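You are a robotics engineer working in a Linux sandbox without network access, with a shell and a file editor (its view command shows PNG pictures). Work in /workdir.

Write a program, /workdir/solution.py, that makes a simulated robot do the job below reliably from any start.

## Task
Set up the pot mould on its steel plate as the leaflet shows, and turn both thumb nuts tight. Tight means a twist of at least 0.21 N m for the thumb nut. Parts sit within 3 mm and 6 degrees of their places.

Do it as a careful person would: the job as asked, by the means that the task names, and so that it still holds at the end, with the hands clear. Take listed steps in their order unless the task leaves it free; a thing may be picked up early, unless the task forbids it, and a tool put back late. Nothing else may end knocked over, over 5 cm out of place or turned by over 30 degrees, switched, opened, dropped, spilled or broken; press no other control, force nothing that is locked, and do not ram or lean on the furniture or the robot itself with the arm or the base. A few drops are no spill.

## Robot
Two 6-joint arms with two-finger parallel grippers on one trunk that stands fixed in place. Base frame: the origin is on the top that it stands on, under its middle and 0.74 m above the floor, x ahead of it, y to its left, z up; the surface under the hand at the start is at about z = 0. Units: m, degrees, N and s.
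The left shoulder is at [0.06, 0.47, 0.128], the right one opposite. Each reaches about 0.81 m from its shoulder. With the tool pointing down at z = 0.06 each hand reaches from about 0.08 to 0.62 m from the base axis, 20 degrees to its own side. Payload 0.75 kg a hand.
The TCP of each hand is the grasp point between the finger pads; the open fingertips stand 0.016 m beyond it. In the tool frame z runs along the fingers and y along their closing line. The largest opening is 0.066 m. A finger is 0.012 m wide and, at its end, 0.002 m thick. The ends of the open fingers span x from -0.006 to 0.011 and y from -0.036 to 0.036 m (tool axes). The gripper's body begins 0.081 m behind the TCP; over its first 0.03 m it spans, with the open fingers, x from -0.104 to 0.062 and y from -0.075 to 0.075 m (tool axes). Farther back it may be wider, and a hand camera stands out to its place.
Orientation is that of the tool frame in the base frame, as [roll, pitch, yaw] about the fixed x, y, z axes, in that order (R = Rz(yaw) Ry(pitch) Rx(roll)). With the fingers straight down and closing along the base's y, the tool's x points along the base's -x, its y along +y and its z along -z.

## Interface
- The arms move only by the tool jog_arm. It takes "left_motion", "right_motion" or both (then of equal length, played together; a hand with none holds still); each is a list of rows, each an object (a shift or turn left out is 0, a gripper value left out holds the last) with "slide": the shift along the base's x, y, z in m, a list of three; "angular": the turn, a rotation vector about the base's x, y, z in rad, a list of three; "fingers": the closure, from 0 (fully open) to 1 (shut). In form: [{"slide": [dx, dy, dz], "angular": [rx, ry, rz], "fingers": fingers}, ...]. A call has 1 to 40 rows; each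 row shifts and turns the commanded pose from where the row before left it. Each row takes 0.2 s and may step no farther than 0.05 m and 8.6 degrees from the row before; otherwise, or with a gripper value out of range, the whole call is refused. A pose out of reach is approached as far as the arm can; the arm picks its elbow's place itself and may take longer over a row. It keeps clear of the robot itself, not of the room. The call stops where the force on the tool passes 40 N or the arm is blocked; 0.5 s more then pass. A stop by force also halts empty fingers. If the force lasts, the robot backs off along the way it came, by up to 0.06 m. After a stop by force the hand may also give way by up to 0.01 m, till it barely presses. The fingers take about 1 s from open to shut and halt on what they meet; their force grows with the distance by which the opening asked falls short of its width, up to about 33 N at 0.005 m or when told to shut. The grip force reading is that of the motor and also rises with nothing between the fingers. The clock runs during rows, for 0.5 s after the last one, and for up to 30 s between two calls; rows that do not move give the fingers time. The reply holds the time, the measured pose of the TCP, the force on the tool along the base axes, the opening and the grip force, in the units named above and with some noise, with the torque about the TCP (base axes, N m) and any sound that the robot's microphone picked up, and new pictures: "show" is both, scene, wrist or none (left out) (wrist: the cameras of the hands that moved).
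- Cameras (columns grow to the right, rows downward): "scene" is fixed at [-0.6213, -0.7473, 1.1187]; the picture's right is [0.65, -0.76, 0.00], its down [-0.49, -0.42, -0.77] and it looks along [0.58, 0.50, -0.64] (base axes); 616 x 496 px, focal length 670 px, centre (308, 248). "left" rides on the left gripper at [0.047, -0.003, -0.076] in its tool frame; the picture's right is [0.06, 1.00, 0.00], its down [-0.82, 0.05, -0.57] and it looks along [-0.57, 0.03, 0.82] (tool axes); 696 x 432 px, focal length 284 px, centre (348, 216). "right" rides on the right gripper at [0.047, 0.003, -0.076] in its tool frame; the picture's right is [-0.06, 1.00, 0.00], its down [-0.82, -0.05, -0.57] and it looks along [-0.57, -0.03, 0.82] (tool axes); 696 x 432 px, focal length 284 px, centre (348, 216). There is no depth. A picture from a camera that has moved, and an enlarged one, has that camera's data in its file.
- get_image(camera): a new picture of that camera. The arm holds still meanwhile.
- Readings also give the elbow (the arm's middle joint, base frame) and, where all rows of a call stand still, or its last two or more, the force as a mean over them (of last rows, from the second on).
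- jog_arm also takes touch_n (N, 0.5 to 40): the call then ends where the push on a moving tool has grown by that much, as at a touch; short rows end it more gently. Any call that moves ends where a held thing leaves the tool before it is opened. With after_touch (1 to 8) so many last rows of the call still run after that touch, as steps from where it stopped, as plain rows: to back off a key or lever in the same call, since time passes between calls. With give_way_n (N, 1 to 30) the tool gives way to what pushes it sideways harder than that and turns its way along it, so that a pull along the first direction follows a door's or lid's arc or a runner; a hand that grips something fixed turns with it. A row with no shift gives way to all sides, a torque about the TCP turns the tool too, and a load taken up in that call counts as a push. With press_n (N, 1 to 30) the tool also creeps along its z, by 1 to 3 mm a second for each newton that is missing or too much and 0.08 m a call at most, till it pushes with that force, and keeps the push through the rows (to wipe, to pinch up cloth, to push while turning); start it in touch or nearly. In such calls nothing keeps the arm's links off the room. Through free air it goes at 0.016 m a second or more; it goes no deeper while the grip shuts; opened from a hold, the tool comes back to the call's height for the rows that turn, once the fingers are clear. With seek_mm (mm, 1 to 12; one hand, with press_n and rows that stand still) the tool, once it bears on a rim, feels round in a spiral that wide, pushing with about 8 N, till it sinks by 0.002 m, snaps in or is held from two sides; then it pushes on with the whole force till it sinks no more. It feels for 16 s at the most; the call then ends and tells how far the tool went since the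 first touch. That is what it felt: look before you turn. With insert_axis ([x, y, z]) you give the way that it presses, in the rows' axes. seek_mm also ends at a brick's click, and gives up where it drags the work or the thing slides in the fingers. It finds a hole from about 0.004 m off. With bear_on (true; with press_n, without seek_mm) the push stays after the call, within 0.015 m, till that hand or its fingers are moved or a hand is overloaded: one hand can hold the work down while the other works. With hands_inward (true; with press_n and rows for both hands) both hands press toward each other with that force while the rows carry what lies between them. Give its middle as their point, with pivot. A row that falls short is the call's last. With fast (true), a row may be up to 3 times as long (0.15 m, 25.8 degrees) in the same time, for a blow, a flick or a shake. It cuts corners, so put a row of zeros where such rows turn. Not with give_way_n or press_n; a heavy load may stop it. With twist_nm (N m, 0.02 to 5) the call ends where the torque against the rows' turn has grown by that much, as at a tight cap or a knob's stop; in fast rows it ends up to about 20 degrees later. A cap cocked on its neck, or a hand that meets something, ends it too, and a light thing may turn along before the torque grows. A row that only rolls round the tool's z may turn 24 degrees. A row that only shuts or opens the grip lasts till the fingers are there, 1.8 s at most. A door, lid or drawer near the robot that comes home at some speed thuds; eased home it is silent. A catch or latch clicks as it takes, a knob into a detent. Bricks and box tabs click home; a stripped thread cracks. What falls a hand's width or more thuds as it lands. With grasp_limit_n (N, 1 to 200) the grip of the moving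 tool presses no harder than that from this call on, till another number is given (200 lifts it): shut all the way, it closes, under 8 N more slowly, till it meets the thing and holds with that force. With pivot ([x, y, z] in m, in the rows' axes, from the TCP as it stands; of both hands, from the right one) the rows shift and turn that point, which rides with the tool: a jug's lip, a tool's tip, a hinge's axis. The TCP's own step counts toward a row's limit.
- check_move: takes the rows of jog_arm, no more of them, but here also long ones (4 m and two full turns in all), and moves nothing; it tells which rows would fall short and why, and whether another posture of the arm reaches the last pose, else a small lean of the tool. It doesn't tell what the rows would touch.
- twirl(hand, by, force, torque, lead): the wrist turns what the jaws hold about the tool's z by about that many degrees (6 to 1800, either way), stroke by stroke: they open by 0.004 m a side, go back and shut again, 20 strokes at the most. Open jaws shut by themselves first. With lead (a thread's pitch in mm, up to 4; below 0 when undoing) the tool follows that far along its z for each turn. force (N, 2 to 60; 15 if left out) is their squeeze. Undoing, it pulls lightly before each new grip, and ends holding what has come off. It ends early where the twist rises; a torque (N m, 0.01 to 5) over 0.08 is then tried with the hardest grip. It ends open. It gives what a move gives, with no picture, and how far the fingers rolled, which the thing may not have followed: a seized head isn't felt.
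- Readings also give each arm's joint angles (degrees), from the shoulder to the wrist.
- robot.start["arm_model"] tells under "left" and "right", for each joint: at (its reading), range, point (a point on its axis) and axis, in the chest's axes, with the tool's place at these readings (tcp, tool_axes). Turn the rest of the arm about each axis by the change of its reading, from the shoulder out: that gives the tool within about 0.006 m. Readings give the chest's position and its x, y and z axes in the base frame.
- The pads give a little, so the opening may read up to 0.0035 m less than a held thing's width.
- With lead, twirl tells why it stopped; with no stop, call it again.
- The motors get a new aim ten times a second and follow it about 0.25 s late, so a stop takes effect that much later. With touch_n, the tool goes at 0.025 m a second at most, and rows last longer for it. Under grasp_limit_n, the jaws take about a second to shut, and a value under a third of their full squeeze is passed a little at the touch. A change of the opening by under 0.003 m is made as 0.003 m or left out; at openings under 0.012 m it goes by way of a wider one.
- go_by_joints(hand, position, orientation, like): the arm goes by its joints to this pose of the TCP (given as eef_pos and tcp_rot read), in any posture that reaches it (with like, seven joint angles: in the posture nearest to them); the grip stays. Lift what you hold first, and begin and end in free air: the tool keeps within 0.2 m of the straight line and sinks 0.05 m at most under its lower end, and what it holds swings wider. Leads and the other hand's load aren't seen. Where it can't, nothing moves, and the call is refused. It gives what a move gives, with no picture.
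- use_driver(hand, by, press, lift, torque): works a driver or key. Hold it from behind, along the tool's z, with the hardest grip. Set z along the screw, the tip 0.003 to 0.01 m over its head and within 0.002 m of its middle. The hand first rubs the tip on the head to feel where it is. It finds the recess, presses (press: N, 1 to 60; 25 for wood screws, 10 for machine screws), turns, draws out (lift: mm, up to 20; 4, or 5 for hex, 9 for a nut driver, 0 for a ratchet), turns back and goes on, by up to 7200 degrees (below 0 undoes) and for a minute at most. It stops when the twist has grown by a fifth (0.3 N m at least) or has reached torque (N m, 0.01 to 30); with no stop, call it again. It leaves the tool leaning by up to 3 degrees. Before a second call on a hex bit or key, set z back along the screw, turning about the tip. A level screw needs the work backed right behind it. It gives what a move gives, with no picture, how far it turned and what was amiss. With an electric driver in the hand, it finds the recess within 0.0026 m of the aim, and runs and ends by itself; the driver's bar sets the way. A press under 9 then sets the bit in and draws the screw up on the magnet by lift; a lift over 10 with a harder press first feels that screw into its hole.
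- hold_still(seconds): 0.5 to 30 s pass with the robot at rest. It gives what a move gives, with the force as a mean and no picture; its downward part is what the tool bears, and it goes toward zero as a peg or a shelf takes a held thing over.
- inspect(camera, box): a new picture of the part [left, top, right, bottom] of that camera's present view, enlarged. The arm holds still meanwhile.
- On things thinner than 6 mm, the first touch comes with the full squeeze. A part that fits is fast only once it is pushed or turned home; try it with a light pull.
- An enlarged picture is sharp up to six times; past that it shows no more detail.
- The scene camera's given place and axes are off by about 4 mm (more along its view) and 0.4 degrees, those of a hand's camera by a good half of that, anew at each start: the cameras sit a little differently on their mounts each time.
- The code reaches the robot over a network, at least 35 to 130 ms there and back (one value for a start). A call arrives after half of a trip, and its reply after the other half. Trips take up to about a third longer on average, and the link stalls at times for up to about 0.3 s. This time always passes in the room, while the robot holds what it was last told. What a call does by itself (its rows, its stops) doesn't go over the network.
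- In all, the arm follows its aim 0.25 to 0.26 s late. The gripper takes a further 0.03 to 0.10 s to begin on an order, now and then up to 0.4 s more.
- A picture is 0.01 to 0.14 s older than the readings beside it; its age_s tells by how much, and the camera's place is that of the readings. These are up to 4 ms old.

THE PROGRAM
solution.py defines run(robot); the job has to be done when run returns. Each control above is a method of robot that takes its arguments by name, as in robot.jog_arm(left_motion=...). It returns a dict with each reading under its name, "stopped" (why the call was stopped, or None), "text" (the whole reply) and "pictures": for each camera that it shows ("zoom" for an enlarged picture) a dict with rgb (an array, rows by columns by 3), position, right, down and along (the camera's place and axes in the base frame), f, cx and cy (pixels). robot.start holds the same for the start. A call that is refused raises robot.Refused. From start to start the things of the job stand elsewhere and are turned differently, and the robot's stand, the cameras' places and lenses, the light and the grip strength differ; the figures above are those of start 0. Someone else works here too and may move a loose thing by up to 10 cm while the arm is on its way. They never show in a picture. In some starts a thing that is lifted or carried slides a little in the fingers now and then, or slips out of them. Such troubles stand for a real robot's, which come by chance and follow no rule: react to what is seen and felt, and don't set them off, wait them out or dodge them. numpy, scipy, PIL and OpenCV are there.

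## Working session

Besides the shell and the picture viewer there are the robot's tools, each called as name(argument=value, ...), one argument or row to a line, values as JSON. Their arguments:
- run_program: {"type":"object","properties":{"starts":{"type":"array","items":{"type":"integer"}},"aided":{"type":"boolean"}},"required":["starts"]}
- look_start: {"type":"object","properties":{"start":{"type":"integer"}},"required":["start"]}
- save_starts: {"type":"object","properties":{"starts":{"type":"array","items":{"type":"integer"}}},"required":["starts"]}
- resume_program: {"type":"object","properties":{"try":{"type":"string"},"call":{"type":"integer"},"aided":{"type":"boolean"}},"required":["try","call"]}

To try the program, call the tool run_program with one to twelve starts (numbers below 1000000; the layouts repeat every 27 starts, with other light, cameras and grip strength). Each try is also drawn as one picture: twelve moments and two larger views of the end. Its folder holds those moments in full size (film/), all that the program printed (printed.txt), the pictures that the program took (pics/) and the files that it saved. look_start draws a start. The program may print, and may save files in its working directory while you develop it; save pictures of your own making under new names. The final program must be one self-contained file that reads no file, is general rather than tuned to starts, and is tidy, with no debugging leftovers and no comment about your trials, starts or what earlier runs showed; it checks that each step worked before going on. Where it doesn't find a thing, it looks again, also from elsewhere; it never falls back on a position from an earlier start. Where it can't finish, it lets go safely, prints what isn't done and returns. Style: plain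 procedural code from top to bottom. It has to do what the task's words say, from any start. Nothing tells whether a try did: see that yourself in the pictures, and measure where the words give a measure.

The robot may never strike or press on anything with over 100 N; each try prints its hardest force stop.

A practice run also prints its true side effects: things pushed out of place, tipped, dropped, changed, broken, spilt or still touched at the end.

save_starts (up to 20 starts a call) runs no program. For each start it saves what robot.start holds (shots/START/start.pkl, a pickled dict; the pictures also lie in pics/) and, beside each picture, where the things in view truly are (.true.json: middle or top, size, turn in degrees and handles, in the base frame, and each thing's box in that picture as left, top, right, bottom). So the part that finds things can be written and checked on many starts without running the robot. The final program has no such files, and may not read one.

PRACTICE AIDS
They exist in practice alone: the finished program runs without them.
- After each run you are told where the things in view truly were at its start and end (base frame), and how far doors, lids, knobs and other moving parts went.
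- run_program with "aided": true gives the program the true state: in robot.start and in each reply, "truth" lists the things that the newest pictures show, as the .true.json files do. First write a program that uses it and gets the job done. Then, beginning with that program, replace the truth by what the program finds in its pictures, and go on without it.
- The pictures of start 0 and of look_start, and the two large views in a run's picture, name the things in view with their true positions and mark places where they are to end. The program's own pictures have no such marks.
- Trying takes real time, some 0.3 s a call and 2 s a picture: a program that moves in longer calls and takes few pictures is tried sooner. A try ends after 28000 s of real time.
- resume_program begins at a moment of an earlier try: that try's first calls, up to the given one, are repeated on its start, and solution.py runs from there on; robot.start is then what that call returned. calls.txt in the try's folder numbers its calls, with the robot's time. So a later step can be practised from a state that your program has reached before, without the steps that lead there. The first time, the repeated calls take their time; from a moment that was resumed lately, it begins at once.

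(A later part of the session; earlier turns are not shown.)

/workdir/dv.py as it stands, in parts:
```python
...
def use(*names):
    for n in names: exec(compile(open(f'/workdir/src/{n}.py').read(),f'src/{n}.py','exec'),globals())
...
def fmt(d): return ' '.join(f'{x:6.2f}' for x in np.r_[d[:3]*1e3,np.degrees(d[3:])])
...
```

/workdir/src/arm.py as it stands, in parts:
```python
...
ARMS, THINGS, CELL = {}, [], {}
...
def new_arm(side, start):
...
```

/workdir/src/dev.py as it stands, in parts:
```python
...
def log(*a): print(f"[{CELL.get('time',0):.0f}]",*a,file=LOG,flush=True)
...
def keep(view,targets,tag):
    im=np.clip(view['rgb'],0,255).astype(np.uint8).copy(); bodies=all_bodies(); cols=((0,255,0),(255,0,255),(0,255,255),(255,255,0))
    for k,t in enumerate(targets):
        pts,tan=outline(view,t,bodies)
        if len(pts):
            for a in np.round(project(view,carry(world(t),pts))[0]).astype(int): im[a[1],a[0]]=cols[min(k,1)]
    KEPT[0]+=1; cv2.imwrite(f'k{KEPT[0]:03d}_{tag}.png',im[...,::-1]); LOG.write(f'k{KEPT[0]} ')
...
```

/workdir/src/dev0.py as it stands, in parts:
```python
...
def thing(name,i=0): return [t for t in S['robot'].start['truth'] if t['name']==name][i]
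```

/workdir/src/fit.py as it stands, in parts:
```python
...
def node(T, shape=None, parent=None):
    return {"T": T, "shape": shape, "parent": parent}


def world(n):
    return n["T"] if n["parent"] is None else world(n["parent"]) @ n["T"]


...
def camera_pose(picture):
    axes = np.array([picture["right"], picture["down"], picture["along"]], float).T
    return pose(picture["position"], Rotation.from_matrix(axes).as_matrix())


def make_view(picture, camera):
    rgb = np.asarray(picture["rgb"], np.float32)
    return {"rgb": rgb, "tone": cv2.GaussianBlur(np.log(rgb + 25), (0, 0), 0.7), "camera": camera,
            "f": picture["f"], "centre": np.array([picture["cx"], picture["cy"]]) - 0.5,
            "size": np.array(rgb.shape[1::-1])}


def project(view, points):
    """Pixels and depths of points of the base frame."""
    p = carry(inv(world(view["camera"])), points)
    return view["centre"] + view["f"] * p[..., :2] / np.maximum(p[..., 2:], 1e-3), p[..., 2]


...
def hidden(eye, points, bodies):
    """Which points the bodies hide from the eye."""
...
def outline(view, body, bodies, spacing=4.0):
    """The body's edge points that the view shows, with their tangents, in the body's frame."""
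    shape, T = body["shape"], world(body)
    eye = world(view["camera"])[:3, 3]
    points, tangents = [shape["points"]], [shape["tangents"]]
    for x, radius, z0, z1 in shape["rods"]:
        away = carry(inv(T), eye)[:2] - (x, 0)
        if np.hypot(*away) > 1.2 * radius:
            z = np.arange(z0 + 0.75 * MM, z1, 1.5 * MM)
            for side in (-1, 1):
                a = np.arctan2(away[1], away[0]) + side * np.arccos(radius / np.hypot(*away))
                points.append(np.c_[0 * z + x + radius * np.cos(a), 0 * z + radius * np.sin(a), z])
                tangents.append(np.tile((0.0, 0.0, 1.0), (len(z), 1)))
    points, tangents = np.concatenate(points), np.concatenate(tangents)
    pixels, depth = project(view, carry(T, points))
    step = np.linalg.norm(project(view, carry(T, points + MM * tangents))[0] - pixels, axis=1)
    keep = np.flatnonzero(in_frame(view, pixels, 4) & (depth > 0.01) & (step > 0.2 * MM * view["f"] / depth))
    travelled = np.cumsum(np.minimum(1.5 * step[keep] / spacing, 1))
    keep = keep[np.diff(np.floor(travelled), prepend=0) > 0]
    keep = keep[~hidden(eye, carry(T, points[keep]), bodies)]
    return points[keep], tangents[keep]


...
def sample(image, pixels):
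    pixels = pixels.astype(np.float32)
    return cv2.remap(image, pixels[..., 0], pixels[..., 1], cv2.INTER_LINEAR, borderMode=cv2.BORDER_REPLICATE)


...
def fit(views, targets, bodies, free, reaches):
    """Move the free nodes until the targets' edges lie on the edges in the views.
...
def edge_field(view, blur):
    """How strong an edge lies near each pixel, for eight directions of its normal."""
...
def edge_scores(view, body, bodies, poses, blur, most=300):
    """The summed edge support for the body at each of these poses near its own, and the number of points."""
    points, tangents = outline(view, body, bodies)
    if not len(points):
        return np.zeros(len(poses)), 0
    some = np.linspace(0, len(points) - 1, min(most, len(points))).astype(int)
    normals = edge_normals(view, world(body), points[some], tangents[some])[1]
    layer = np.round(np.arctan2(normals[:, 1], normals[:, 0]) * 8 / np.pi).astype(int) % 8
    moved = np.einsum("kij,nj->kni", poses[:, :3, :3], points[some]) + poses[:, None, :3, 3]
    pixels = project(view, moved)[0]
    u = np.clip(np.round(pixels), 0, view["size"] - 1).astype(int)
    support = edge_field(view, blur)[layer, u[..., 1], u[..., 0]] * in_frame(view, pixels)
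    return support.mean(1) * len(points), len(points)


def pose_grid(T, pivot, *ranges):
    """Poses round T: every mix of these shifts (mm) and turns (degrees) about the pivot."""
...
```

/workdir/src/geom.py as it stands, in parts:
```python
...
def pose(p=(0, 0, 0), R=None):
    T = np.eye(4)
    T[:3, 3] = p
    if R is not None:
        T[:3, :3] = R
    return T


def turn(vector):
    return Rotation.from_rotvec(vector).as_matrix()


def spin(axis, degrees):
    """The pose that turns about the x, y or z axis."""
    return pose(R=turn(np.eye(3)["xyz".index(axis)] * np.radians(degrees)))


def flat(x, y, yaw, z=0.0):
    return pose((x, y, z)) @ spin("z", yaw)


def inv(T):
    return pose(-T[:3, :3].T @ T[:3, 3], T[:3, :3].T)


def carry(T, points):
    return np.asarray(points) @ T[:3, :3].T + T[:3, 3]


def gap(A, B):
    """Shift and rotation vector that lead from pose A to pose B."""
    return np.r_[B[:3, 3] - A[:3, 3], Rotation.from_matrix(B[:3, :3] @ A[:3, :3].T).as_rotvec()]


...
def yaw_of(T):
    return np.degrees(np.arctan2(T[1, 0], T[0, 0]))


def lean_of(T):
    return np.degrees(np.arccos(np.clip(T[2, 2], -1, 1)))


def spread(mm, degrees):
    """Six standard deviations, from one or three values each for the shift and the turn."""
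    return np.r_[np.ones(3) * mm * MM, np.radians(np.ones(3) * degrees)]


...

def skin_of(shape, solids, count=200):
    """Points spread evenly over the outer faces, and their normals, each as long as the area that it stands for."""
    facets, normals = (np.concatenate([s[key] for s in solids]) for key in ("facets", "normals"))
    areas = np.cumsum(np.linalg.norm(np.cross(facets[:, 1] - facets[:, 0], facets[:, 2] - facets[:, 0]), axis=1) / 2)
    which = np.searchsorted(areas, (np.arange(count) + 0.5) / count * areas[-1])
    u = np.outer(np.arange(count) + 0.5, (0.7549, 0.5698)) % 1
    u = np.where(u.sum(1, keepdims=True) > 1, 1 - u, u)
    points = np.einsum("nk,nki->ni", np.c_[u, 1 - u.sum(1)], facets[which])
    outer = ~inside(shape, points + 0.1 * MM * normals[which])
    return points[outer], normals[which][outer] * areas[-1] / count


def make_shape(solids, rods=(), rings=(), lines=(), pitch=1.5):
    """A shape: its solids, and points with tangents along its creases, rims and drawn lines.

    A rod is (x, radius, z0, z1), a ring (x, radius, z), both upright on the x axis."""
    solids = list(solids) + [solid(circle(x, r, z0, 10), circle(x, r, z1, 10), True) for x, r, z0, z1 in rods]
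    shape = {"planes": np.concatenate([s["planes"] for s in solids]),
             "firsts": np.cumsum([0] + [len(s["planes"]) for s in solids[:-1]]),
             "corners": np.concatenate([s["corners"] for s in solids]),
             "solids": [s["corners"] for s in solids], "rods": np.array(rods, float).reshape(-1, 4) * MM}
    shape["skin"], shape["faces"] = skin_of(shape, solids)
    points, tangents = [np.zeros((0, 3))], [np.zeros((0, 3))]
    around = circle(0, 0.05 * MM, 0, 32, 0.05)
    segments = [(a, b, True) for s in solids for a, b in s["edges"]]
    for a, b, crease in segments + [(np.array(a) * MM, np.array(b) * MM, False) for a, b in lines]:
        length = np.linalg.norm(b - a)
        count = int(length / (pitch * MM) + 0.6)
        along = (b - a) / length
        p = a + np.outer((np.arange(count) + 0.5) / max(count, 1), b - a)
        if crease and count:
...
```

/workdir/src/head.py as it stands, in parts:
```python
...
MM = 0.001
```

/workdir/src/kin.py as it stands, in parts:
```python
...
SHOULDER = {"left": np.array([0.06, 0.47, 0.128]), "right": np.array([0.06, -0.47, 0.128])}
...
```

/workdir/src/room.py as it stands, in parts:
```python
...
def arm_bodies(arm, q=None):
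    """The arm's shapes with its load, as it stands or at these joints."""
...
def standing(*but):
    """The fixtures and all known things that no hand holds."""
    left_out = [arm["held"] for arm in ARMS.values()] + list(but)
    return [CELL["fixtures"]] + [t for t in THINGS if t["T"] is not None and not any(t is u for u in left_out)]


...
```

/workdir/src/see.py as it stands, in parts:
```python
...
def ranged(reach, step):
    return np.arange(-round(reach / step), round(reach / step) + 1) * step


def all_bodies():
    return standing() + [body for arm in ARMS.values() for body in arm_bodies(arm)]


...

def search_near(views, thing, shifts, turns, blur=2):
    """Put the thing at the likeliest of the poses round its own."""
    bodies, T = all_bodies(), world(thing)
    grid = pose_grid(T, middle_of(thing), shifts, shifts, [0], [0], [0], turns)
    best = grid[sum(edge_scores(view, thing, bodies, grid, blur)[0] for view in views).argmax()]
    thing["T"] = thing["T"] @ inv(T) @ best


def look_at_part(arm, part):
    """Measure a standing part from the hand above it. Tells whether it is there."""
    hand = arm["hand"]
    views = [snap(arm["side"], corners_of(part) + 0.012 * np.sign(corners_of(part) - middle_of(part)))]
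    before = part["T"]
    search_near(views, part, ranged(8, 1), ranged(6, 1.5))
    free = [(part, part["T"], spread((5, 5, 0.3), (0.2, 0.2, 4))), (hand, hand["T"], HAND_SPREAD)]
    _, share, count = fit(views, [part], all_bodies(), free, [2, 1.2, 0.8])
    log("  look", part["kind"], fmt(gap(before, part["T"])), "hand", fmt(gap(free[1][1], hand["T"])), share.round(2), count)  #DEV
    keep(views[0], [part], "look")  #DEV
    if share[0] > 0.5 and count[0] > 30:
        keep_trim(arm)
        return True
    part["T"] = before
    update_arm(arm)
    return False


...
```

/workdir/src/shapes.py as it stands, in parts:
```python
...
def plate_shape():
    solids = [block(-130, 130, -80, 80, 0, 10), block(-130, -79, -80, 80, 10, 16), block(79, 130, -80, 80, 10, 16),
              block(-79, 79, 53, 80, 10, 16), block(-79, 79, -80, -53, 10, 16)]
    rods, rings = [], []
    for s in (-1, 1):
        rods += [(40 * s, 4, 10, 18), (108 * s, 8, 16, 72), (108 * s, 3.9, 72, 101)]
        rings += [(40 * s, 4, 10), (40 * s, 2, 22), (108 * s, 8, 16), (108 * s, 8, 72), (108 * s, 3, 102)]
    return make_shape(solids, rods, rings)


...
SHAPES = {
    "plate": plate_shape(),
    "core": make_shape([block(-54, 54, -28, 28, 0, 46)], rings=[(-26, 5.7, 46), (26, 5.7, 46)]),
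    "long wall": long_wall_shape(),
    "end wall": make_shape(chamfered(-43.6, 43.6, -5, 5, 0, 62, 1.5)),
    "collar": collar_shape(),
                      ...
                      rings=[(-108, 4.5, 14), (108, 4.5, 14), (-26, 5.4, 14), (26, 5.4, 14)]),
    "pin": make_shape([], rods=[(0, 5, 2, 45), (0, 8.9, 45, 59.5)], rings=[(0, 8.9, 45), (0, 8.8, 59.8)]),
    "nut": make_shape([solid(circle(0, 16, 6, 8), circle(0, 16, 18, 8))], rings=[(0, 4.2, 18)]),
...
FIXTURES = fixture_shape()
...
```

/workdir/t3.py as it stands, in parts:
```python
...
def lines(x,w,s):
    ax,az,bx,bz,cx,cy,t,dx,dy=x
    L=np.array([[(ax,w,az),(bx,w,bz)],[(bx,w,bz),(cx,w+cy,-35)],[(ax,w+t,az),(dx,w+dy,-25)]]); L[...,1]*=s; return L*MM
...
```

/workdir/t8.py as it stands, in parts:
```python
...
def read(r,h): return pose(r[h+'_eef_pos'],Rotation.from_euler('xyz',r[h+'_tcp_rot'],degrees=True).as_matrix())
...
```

View /workdir/v/a.png

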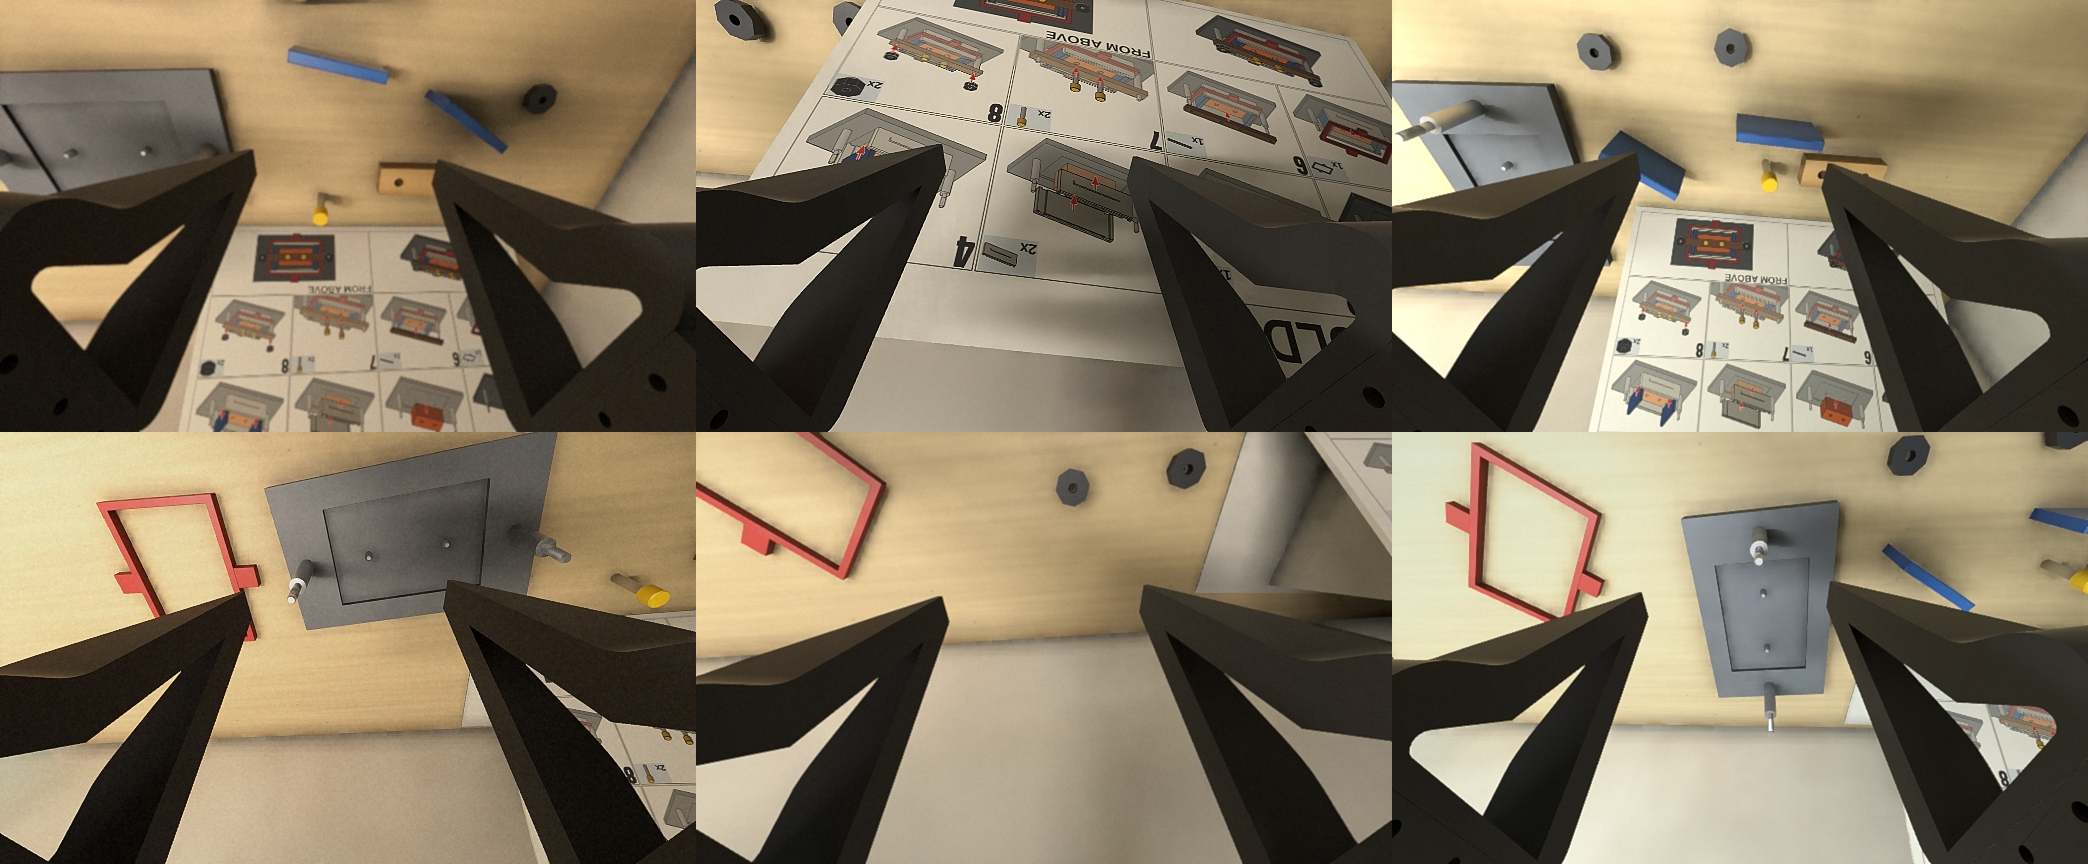

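```bash
cd /workdir; python3 - <<'E'
s=open('src/fit.py').read()
s=s.replace('''"size": np.array(rgb.shape[1::-1])}''','''"size": np.array(rgb.shape[1::-1]), "robot": []}''')
s=s.replace("keep = keep[~hidden(eye, carry(T, points[keep]), bodies)]","keep = keep[~hidden(eye, carry(T, points[keep]), bodies + view[\"robot\"])]")
open('src/fit.py','w').write(s)
s=open('src/geom.py').read()
s=s.replace('''             "solids": [s["corners"] for s in solids], "rods"''','''             "rods"''')
s=s.replace("def make_shape(solids, rods=(), rings=(), lines=(), pitch=1.5):","def make_shape(solids, rods=(), rings=(), lines=(), pitch=1.5, painted=slice(None)):")
s=s.replace("skin_of(shape, solids)\n","skin_of(shape, solids[painted])\n").replace("count=200","count=120")
s=s.replace('''    A rod is (x, radius, z0, z1), a ring (x, radius, z), both upright on the x axis."""''','''    A rod is (x, radius, z0, z1), a ring (x, radius, z), both upright on the x axis.
    painted picks the solids that have the thing's colour."""''')
open('src/geom.py','w').write(s)
s=open('src/shapes.py').read()
s=s.replace('''rings=[(0, 8.9, 45), (0, 8.8, 59.8)]),''','''rings=[(0, 8.9, 45), (0, 8.8, 59.8)],
                      painted=slice(1, 2)),''')
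s=s.replace("    return make_shape(solids, rods, rings)\n","    return make_shape(solids, rods, rings, painted=slice(5))\n")
open('src/shapes.py','w').write(s)
E
cat > src/find.py <<'E'
# ---------------------------------------------------------------- finding things by colour and outline
# A colour is log(red / green), log(blue / green) and log(green), each less that of the table.

COLOURS = {
    "leaflet": ((-0.16, 0.09, -1.2), (-0.02, 0.3, 0.8)),
    "plate": ((-0.22, 0.14, -1.25), (-0.05, 0.38, 0.15)),
    "collar": ((0.3, -0.2, -2.5), (1.5, 0.4, 0.3)),
    "core": ((0.16, -0.9, -1.4), (0.75, -0.03, 0.5)),
    "end wall": ((-1.2, 0.26, -2.0), (-0.08, 1.3, 0.3)),
    "pin": ((-0.05, -2.0, -1.2), (0.22, -0.33, 0.7)),
    "bar": ((0.065, -0.25, -1.8), (0.33, 0.14, 0.0)),
    "holder": ((0.05, -0.38, -2.0), (0.22, -0.05, 0.15)),
    "long wall": ((-0.17, 0.045, -0.8), (0.01, 0.28, 0.8)),
    "nut": ((-0.2, 0.02, -3.0), (0.05, 0.34, -0.5)),
}
COUNTS = {"long wall": 2, "end wall": 2, "pin": 2, "nut": 2}
RANDOM = np.random.default_rng(1)


def snapshot(view):
    """Fix the view's camera and the robot in it as they are now."""
    view["camera"] = node(world(view["camera"]))
    view["robot"] = [node(world(body), body["shape"]) for arm in ARMS.values() for body in arm_bodies(arm)]
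    view["robot"].append(CELL["fixtures"])
    return view


def points_at(view, pixels, height):
    """Where the rays through these pixels come down to this height, or are 3 m long."""
    T = world(view["camera"])
    rays = np.c_[(pixels - view["centre"]) / view["f"], np.ones(len(pixels))] @ T[:3, :3].T
    return T[:3, 3] + rays * np.minimum((T[2, 3] - height) / np.maximum(-rays[:, 2], 1e-6), 3)[:, None]


def covered_by(view, bodies, margin):
    """The mask of the pixels that show these bodies, or lie within the margin of them."""
    columns, rows = view["size"] // 4
    pixels = (np.mgrid[:columns, :rows].T.reshape(-1, 2) + 0.5) * view["size"] / (columns, rows) - 0.5
    mask = hidden(world(view["camera"])[:3, 3], points_at(view, pixels, 0), bodies).reshape(rows, columns)
    mask = cv2.resize(mask.astype(np.uint8), tuple(view["size"]), interpolation=cv2.INTER_NEAREST)
    return cv2.dilate(mask, np.ones((2 * margin + 1,) * 2, np.uint8)) > 0


def colour_fit(view, kind):
    """For each pixel how well it has this kind's colour, from -1 to 1, and 0 on the robot."""
    if "colour" not in view:
        red, green, blue = np.log(cv2.GaussianBlur(view["rgb"], (0, 0), 0.8) + 12).transpose(2, 0, 1)
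        colour = np.dstack([red - green, blue - green, green])
        wood = (abs(colour - (0.13, -0.29, 5.2)) < (0.1, 0.14, 0.6)).all(2)
        table = np.median(colour[wood], 0) if wood.mean() > 0.02 else (0.11, -0.25, 5.2)
        view["colour"], view["screened"] = np.float32(colour - table), covered_by(view, view["robot"], 4)
    low, high = np.float32(COLOURS[kind])
    match = np.clip((np.minimum(view["colour"] - low, high - view["colour"]) / np.float32([0.02, 0.025, 0.12])).min(2), -1, 1)
    if kind == "leaflet":
        print_nearby = cv2.GaussianBlur(edge_field(view, 0).max(0) * ~view["screened"], (0, 0), view["f"] / 45)
        match = np.minimum(cv2.dilate(match, np.ones((5, 5), np.uint8)), np.clip(print_nearby / 0.04 - 1, -1, 1))
    return match * ~view["screened"]


def colour_map(view, thing, on_others):
    """The colour's fit where no other thing accounts for it. With on_others the thing may lie on those of other colours."""
    match, others = colour_fit(view, thing["kind"]), standing(thing)[1:]
    alike = [other for other in others if not on_others or other["kind"] in ("leaflet", thing["kind"])]
    match = np.where(covered_by(view, others, 1), np.maximum(match, 0), match) if on_others else match
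    return match * ~covered_by(view, alike, 2)


def colour_scores(views, maps, shape, poses):
    """For each pose the area of the thing's colour that it covers, less a share of that round it, and its area in view."""
    scores, areas = np.zeros(len(poses)), np.zeros(len(poses))
    halo = shape["skin"] + 0.5 * (shape["skin"] - shape["skin"].mean(0))
    for view, match in zip(views, maps):
        seen = np.float32(inv(world(view["camera"])) @ poses)
        for points, weight, image in ((halo, -0.9, np.maximum(match, 0)), (shape["skin"], 1, match)):
            p = np.float32(points) @ seen[:, :3, :3].transpose(0, 2, 1) + seen[:, None, :3, 3]
            facing = -(np.float32(shape["faces"]) @ seen[:, :3, :3].transpose(0, 2, 1) * p).sum(2) / np.linalg.norm(p, axis=2)
            pixels = np.float32(view["centre"] + view["f"] * p[..., :2] / np.maximum(p[..., 2:], 1e-3))
            values = np.maximum(facing, 0) * cv2.remap(image, pixels, None, cv2.INTER_LINEAR)
            scores += weight * values.sum(1)
        areas += abs(values).sum(1)
    return scores / 0.6, areas


def on_table(poses, shape):
    """The poses, raised or lowered till the shape touches the table."""
    poses[:, 2, 3] = -(poses[:, 2, :3] @ shape["corners"].T).min(1)
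    return poses


def within_cell(points):
    reach = np.minimum(*(np.linalg.norm(points[:, :2] - shoulder[:2], axis=1) for shoulder in SHOULDER.values()))
    return (reach < 0.8) & (points[:, 0] > -0.3) & (points[:, 0] < CELL["back limit"]) & (abs(points[:, 1]) < 0.62)


def likely_poses(views, maps, thing, fallen):
    """A few poses in which the thing best covers patches of its colour: upright on the table, or fallen anyhow."""
    shape, seeds = thing["shape"], []
    middle = shape["skin"].mean(0)
    rests = np.array(resting_turns() if fallen else [pose()])
    for view, match in zip(views, maps):
        pixels = np.argwhere(match > 0.3)[:, ::-1]
        pixels = pixels[within_cell(points_at(view, pixels, middle[2]))]
        count = min(8 * len(pixels), (6000 if fallen else 3000) // len(views))
        if count:
            poses = rests[RANDOM.integers(len(rests), size=count)]
            poses[:, :3, :3] = turn(np.outer(RANDOM.uniform(0, 2 * np.pi, count), (0, 0, 1))) @ poses[:, :3, :3]
            offsets = on_table(poses, shape)[:, :3, :3] @ middle
            poses[:, 2, 3] += fallen * RANDOM.choice([0, 0, 0.016, 0.04, 0.07], count)
            centres = points_at(view, pixels[RANDOM.integers(len(pixels), size=count)], poses[:, 2, 3] + offsets[:, 2])
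            poses[:, :3, 3] = centres - offsets
            seeds.append(poses)
    if not seeds:
        return []
    seeds = np.concatenate(seeds)
    best = []
    for T in seeds[np.argsort(-colour_scores(views, maps, shape, seeds)[0])][:600]:
        apart = [np.linalg.norm(carry(T, middle) - carry(other, middle)) > 0.8 * shape["radius"] for other in best]
        if len(best) < 10 and apart.count(False) < (4 if fallen else 2):
            best.append(T)
    best = np.array(best)
    for scale in 0.72 ** np.arange(11):
        sigma = scale * np.r_[0.3 * shape["radius"] * np.array([1, 1, 0.5 * fallen]), 0.25 * fallen, 0.25 * fallen, 0.3]
        d = RANDOM.normal(size=(len(best), 60, 6)) * sigma * RANDOM.integers(2, size=(len(best), 60, 6))
        d[:, 0] = 0
        poses, d = np.repeat(best, 60, 0), d.reshape(-1, 6)
        centres = poses[:, :3, :3] @ middle + poses[:, :3, 3] + d[:, :3]
        poses[:, :3, :3] = turn(d[:, 3:]) @ poses[:, :3, :3]
        poses[:, :3, 3] = centres - poses[:, :3, :3] @ middle
        poses[:, 2, 3] = np.maximum(poses[:, 2, 3], on_table(poses.copy(), shape)[:, 2, 3])
        scores = colour_scores(views, maps, shape, poses)[0].reshape(len(best), 60)
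        best = poses[np.arange(len(best)) * 60 + scores.argmax(1)]
    scores, areas = colour_scores(views, maps, shape, best)
    log("   likely", thing["kind"], (scores * 1e4).round(1), (scores / (areas + 1e-9)).round(2))  #DEV
    return [best[k] for k in np.argsort(-scores) if scores[k] > max(0.3 * areas[k], 0.25 * scores.max(), 1e-5)]


def resting_turns():
    return [spin("x", angle) for angle in (0, 90, 180, 270)] + [spin("y", angle) for angle in (90, 270)]


def look_alikes(thing):
    """The poses in which the thing shows about the same patch of colour as in its own."""
    kind, T = thing["kind"], thing["T"]
    middle, upright = thing["shape"]["skin"].mean(0), lean_of(T) < 1e-3
    if kind == "pin" and not upright:
        head = carry(T, middle)
        return [pose(head) @ spin("z", yaw) @ spin("y", lean) @ pose(-middle) for yaw in range(0, 360, 12) for lean in (85, 0)[:1 + (yaw == 0)]]
    turns = [pose()]
    if kind in ("long wall", "leaflet"):
        turns += [spin("z", 180)]
    if kind == "nut":
        turns += [spin("z", 15), spin("z", 30)]
    if kind not in ("collar", "bar", "pin") and not upright:
        turns += [spin("x", 180) @ other for other in turns]
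    middle = middle * (0, 0, 1)
    return [T @ pose(middle) @ other @ pose(-middle) for other in turns]


def fit_thing(views, thing, reach, tilts, cameras=()):
    """Fit the thing's outline from about reach mm off. Gives the share of it that was matched and the number of points."""
    bodies, T = standing()[1:], world(thing)
    shifts, turns = ranged(reach, reach / 4), ranged(1, 1 / 3) * min(12, np.degrees(reach * MM / thing["shape"]["radius"]))
    search_near(views, thing, shifts, turns, bodies)
    doubt = spread((reach, reach, 4 if tilts else 0.1), (6 if tilts else 0.05,) * 2 + (5,))
    free = [(thing, thing["T"], doubt)] + [(camera, camera["T"], spread(5, 3)) for camera in cameras]
    _, share, count = fit(views, [thing], bodies, free, [r for r in (12, 8, 5, 3, 2, 1.3) if r <= 0.7 * reach + 1])
    return share[0], count[0]


def find(thing, views, fallen=False, roughly=False):
    """Look for the thing in these views and note its pose. Roughly, the cameras may be some degrees off."""
    thing["T"], kind = None, thing["kind"]
    maps = [colour_map(view, thing, fallen) for view in views]
    best, tried = (0, None), []
    for guess in likely_poses(views, maps, thing, fallen):
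        if any(np.linalg.norm(gap(guess, other) * (1, 1, 1, 0.03, 0.03, 0.03)) < 0.004 for other in tried) or len(tried) > 5:
            continue
        tried.append(guess)
        near = sorted(views, key=lambda view: -colour_scores([view], [maps[views_index(views, view)]], thing["shape"], guess[None])[1][0]
                      * view["f"] / np.linalg.norm(world(view["camera"])[:3, 3] - guess[:3, 3]))[:4]
        thing["T"] = guess
        for T in look_alikes(thing):
            thing["T"], cameras = T, [(view["camera"], view["camera"]["T"]) for view in near if roughly]
            share, count = fit_thing(near, thing, max(6, 60 * thing["shape"]["radius"] * (1 + roughly)), fallen, [c for c, _ in cameras])
            score, area = colour_scores(views, maps, thing["shape"], thing["T"][None])
            log("    try", kind, fmt(gap(pose(), thing["T"])), round(share, 2), count, (score / (area + 1e-9)).round(2))  #DEV
            if share > 0.5 and count > 20 and score[0] > 0.25 * area[0] and share ** 3 * count > best[0]:
                best = share ** 3 * count, thing["T"]
            for camera, T in cameras:
                camera["T"] = T
        if best[1] is not None and not fallen:
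            break
    thing["T"] = best[1]
    return best[1] is not None


def views_index(views, view):
    return [other is view for other in views].index(True)
E
python3 - <<'E'
s=open('/workdir/src/see.py').read()
s=s.replace('''def search_near(views, thing, shifts, turns, blur=2):
    """Put the thing at the likeliest of the poses round its own."""
    bodies, T = all_bodies(), world(thing)
''','''def search_near(views, thing, shifts, turns, bodies):
    """Put the thing at the likeliest of the poses round its own."""
    T = world(thing)
''').replace("grid, blur)[0] for view in views).argmax()]\n    thing","grid, 2, 150)[0] for view in views).argmax()]\n    thing").replace("ranged(8, 1), ranged(6, 1.5))","ranged(8, 1), ranged(6, 1.5), all_bodies())")
open('/workdir/src/see.py','w').write(s)
E
cat > t13.py <<'E'
import dv; dv.use('shapes','kin','arm','room','plan','see','find')
from dv import *
import time
V=len(sys.argv)>1 and sys.argv[1]=='v'
dv.log=print if V else (lambda *a:None)
KIND={'mould plate':'plate','mould core':'core','clamp bar':'bar','drain pin':'pin','thumb nut':'nut','pin holder':'holder'}
for s in [int(x) for x in sys.argv[1+V:]] or range(27):
    st=pickle.load(open(f'shots/{s}/start.pkl','rb')); CELL['fixtures']=node(pose(),FIXTURES); CELL['back limit']=.9
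    for h in('left','right'): ARMS[h]=new_arm(h,st)
    tr={KIND.get(t['name'],t['name']):t for t in json.load(open(f'shots/{s}/pics/000_scene.true.json'))['things']}
    out=[]; t0=time.time()
    for k in('leaflet','plate'):
        for nm in('scene','left','right'):
            THINGS[:]=[dict(node(None,SHAPES[k]),kind=k)]; p=st['pictures'][nm]
            v=snapshot(make_view(p,node(camera_pose(p))))
            if find(THINGS[0],[v],False,nm!='scene'):
                T=THINGS[0]['T']; out.append(f"{k[0]}/{nm[0]} {np.linalg.norm(T[:2,3]-tr[k]['centre'][:2])*1e3:3.0f}mm {(yaw_of(T)-tr[k]['yaw']+90)%(180 if k=='plate' else 360)-90:4.0f}")
            else: out.append(f"{k[0]}/{nm[0]}     -     ")
    print(f'{s:2d}',' | '.join(out),f'{time.time()-t0:.0f}s',flush=True)
E
python3 t13.py
```

```text
 0 l/s     -      | l/l 262mm   -9 | l/r     -      | p/s     -      | p/l  14mm   -3 | p/r   6mm   -3 3s
 1 l/s   9mm    2 | l/l     -      | l/r     -      | p/s   8mm    0 | p/l   6mm    1 | p/r   8mm    3 3s
 2 l/s 104mm  179 | l/l     -      | l/r     -      | p/s  13mm    0 | p/l  30mm   -7 | p/r   5mm    0 3s
 3 l/s     -      | l/l 180mm   -1 | l/r     -      | p/s   6mm   -0 | p/l   1mm    1 | p/r  38mm    3 3s
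 4 l/s     -      | l/l  22mm   -3 | l/r     -      | p/s   5mm   -0 | p/l  10mm   -3 | p/r   3mm   -1 3s
 5 l/s  15mm    2 | l/l     -      | l/r     -      | p/s   7mm    0 | p/l  16mm   -4 | p/r   9mm   -2 3s
 6 l/s  75mm  181 | l/l     -      | l/r     -      | p/s   6mm    0 | p/l   7mm   -3 | p/r   6mm   -3 3s
 7 l/s  69mm  166 | l/l   7mm    0 | l/r     -      | p/s   2mm   -0 | p/l   4mm    0 | p/r   2mm   -2 3s
 8 l/s  14mm    1 | l/l     -      | l/r     -      | p/s   6mm   -1 | p/l   4mm   -2 | p/r  10mm   -2 3s
 9 l/s     -      | l/l     -      | l/r     -      | p/s   7mm   -0 | p/l     -      | p/r   6mm    1 3s
10 l/s  86mm    1 | l/l  95mm    7 | l/r     -      | p/s   7mm    0 | p/l  12mm    2 | p/r   3mm   -2 3s
11 l/s     -      | l/l 119mm   -2 | l/r     -      | p/s   4mm   -0 | p/l  10mm   -1 | p/r   7mm    1 3s
12 l/s     -      | l/l     -      | l/r     -      | p/s   9mm    0 | p/l   8mm    1 | p/r  18mm   -6 4s
13 l/s     -      | l/l 171mm    4 | l/r     -      | p/s  20mm    1 | p/l  14mm    4 | p/r  13mm    0 4s
14 l/s 160mm    6 | l/l  12mm    7 | l/r     -      | p/s     -      | p/l  15mm   -1 | p/r   4mm    2 3s
15 l/s   9mm    1 | l/l  12mm   -0 | l/r     -      | p/s  19mm   -0 | p/l   2mm    0 | p/r   7mm   -3 3s
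16 l/s     -      | l/l     -      | l/r     -      | p/s     -      | p/l     -      | p/r     -      4s
17 l/s  11mm    0 | l/l  16mm    4 | l/r     -      | p/s  10mm   -2 | p/l  16mm   -1 | p/r     -      3s
18 l/s     -      | l/l 107mm   -3 | l/r     -      | p/s   4mm   -0 | p/l   6mm   -2 | p/r   2mm   -2 3s
19 l/s     -      | l/l     -      | l/r     -      | p/s   3mm   -0 | p/l   5mm    1 | p/r   6mm    0 3s
20 l/s     -      | l/l  30mm   12 | l/r     -      | p/s   5mm   -0 | p/l     -      | p/r   5mm   -0 4s
21 l/s     -      | l/l 101mm   -6 | l/r     -      | p/s   9mm    0 | p/l   7mm   -1 | p/r   2mm    1 3s
22 l/s     -      | l/l  33mm  177 | l/r     -      | p/s     -      | p/l  13mm   -3 | p/r   8mm   -2 3s
23 l/s     -      | l/l     -      | l/r     -      | p/s   6mm   -2 | p/l   4mm    0 | p/r   9mm   -0 3s
24 l/s  14mm    0 | l/l     -      | l/r     -      | p/s  10mm   -0 | p/l  16mm    4 | p/r   9mm   -4 3s
25 l/s  26mm   -1 | l/l 109mm   -5 | l/r     -      | p/s  12mm   -0 | p/l  14mm   -3 | p/r  10mm    2 3s
26 l/s     -      | l/l 115mm   -1 | l/r     -      | p/s     -      | p/l  10mm   -2 | p/r  12mm   -7 3s
```

```bash
cd /workdir; python3 - <<'E'
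s=open('src/find.py').read()
s=s.replace('''    if kind == "leaflet":
        print_nearby = cv2.GaussianBlur(edge_field(view, 0).max(0) * ~view["screened"], (0, 0), view["f"] / 45)
        match = np.minimum(cv2.dilate(match, np.ones((5, 5), np.uint8)), np.clip(print_nearby / 0.04 - 1, -1, 1))
''','')
s=s.replace('''if kind in ("long wall", "leaflet"):''','''if kind == "long wall":''')
s+='''

def find_leaflet(leaflet, view):
    """Look for the leaflet, which stands facing the robot, by its outline and its ruled lines."""
    paper = np.minimum(colour_fit(view, "leaflet") + 0.5, 1) - 0.5 * view["screened"]
    edge_field(view, 3)[:, view["screened"]] = 0
    bare, guesses, scores = dict(view, robot=[]), [], []
    for x, y in itertools.product((0.39, 0.54, 0.69), np.arange(-0.4, 0.41, 0.2)):
        leaflet["T"] = flat(x, y, -90)
        grid = pose_grid(leaflet["T"], leaflet["T"][:3, 3], ranged(72, 8), ranged(96, 8), [0], [0], [0], ranged(12, 3))
        support, count = edge_scores(bare, leaflet, [], grid, 3, 200)
        board = sample(paper, project(view, carry_all(grid, leaflet["shape"]["points"][::25]))[0])
        guesses.append(grid)
        scores.append(support / max(count, 1) + 0.1 * board.mean(1))
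    guesses, best, tried = np.concatenate(guesses), (0, None), []
    for T in guesses[np.argsort(-np.concatenate(scores))[:1500]]:
        if len(tried) < 8 and all(np.linalg.norm(gap(T, other)[:3]) > 0.03 for other in tried):
            tried.append(T)
            leaflet["T"] = T
            share, count = fit_thing([view], leaflet, 12, False)
            log("    leaflet", fmt(gap(pose(), leaflet["T"])), round(share, 2), count)  #DEV
            if share > 0.45 and count > 60 and share ** 2 * count > best[0]:
                best = share ** 2 * count, leaflet["T"]
    leaflet["T"] = best[1]
    return best[1] is not None
'''
open('src/find.py','w').write(s)
s=open('src/geom.py').read()
s=s.replace('''def gap(A, B):''','''def carry_all(poses, points):
    return points @ poses[:, :3, :3].transpose(0, 2, 1) + poses[:, None, :3, 3]


def gap(A, B):''')
open('src/geom.py','w').write(s)
s=open('src/fit.py').read()
s=s.replace('''    moved = np.einsum("kij,nj->kni", poses[:, :3, :3], points[some]) + poses[:, None, :3, 3]
    pixels = project(view, moved)[0]
''','''    pixels = project(view, carry_all(poses, points[some]))[0]
''')
open('src/fit.py','w').write(s)
s=open('t13.py').read()
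s=s.replace("for k in('leaflet','plate')","for k in('leaflet',)").replace("('scene','left','right'):\n            TH","('scene',):\n            TH").replace("find(THINGS[0],[v],False,nm!='scene')","find_leaflet(THINGS[0],v)")
open('t14.py','w').write(s)
E
python3 t14.py | paste - - -
```

```text
 0 l/s 252mm   -0 1s	 1 l/s     -      1s	 2 l/s  10mm    1 1s
 3 l/s  17mm    1 1s	 4 l/s   5mm    1 1s	 5 l/s  13mm    2 2s
 6 l/s  12mm    2 2s	 7 l/s   3mm    1 2s	 8 l/s  11mm    1 2s
 9 l/s   8mm    1 2s	10 l/s  84mm   -1 2s	11 l/s  10mm    1 1s
12 l/s  12mm    1 1s	13 l/s 276mm  -15 1s	14 l/s     -      1s
15 l/s   9mm    1 1s	16 l/s  14mm    0 1s	17 l/s     -      1s
18 l/s  11mm    1 1s	19 l/s   8mm   -0 1s	20 l/s     -      1s
21 l/s  11mm    0 2s	22 l/s     -      1s	23 l/s 181mm   -8 1s
24 l/s  13mm    1 1s	25 l/s 107mm   -4 1s	26 l/s   8mm    0 1s
```

```bash
cd /workdir && ls && wc -l src/*.py && cat build.sh
```

```text
__pycache__
build.sh
caldims.py
cols.pkl
cols2.pkl
dims.pkl
dv.py
hands.pkl
lg.sh
mont.py
pics
poses.pkl
runs
shots
solution.py
src
start0
t1.py
t10.py
t11.py
t12.py
t13.py
t14.py
t2.py
t3.py
t4.py
t5.py
t6.py
t7.py
t8.py
t9.py
v
   19 src/aid.py
  152 src/arm.py
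   46 src/dev.py
   34 src/dev0.py
   19 src/e1.py
   17 src/e2.py
   31 src/e3.py
   22 src/e4.py
   32 src/e5.py
    6 src/e6.py
   33 src/e7.py
   21 src/e8.py
  220 src/find.py
  195 src/fit.py
  141 src/geom.py
   10 src/head.py
  354 src/job.py
   36 src/kin.py
  131 src/plan.py
  137 src/room.py
  162 src/see.py
   79 src/shapes.py
 1897 total
#!/bin/bash
# build.sh aid|dev [runs/NNN_startS call]
cd /workdir/src
case $1 in
 aid) cat head.py geom.py fit.py shapes.py kin.py arm.py room.py plan.py see.py aid.py job.py dev.py > ../solution.py;;
 dev) cat head.py geom.py fit.py shapes.py kin.py arm.py room.py plan.py see.py find.py job.py dev.py > ../solution.py;;
esac
[ -n "$2" ] && echo "RESUME=('$2',$3)" >> ../solution.py
python3 -m py_compile ../solution.py
```

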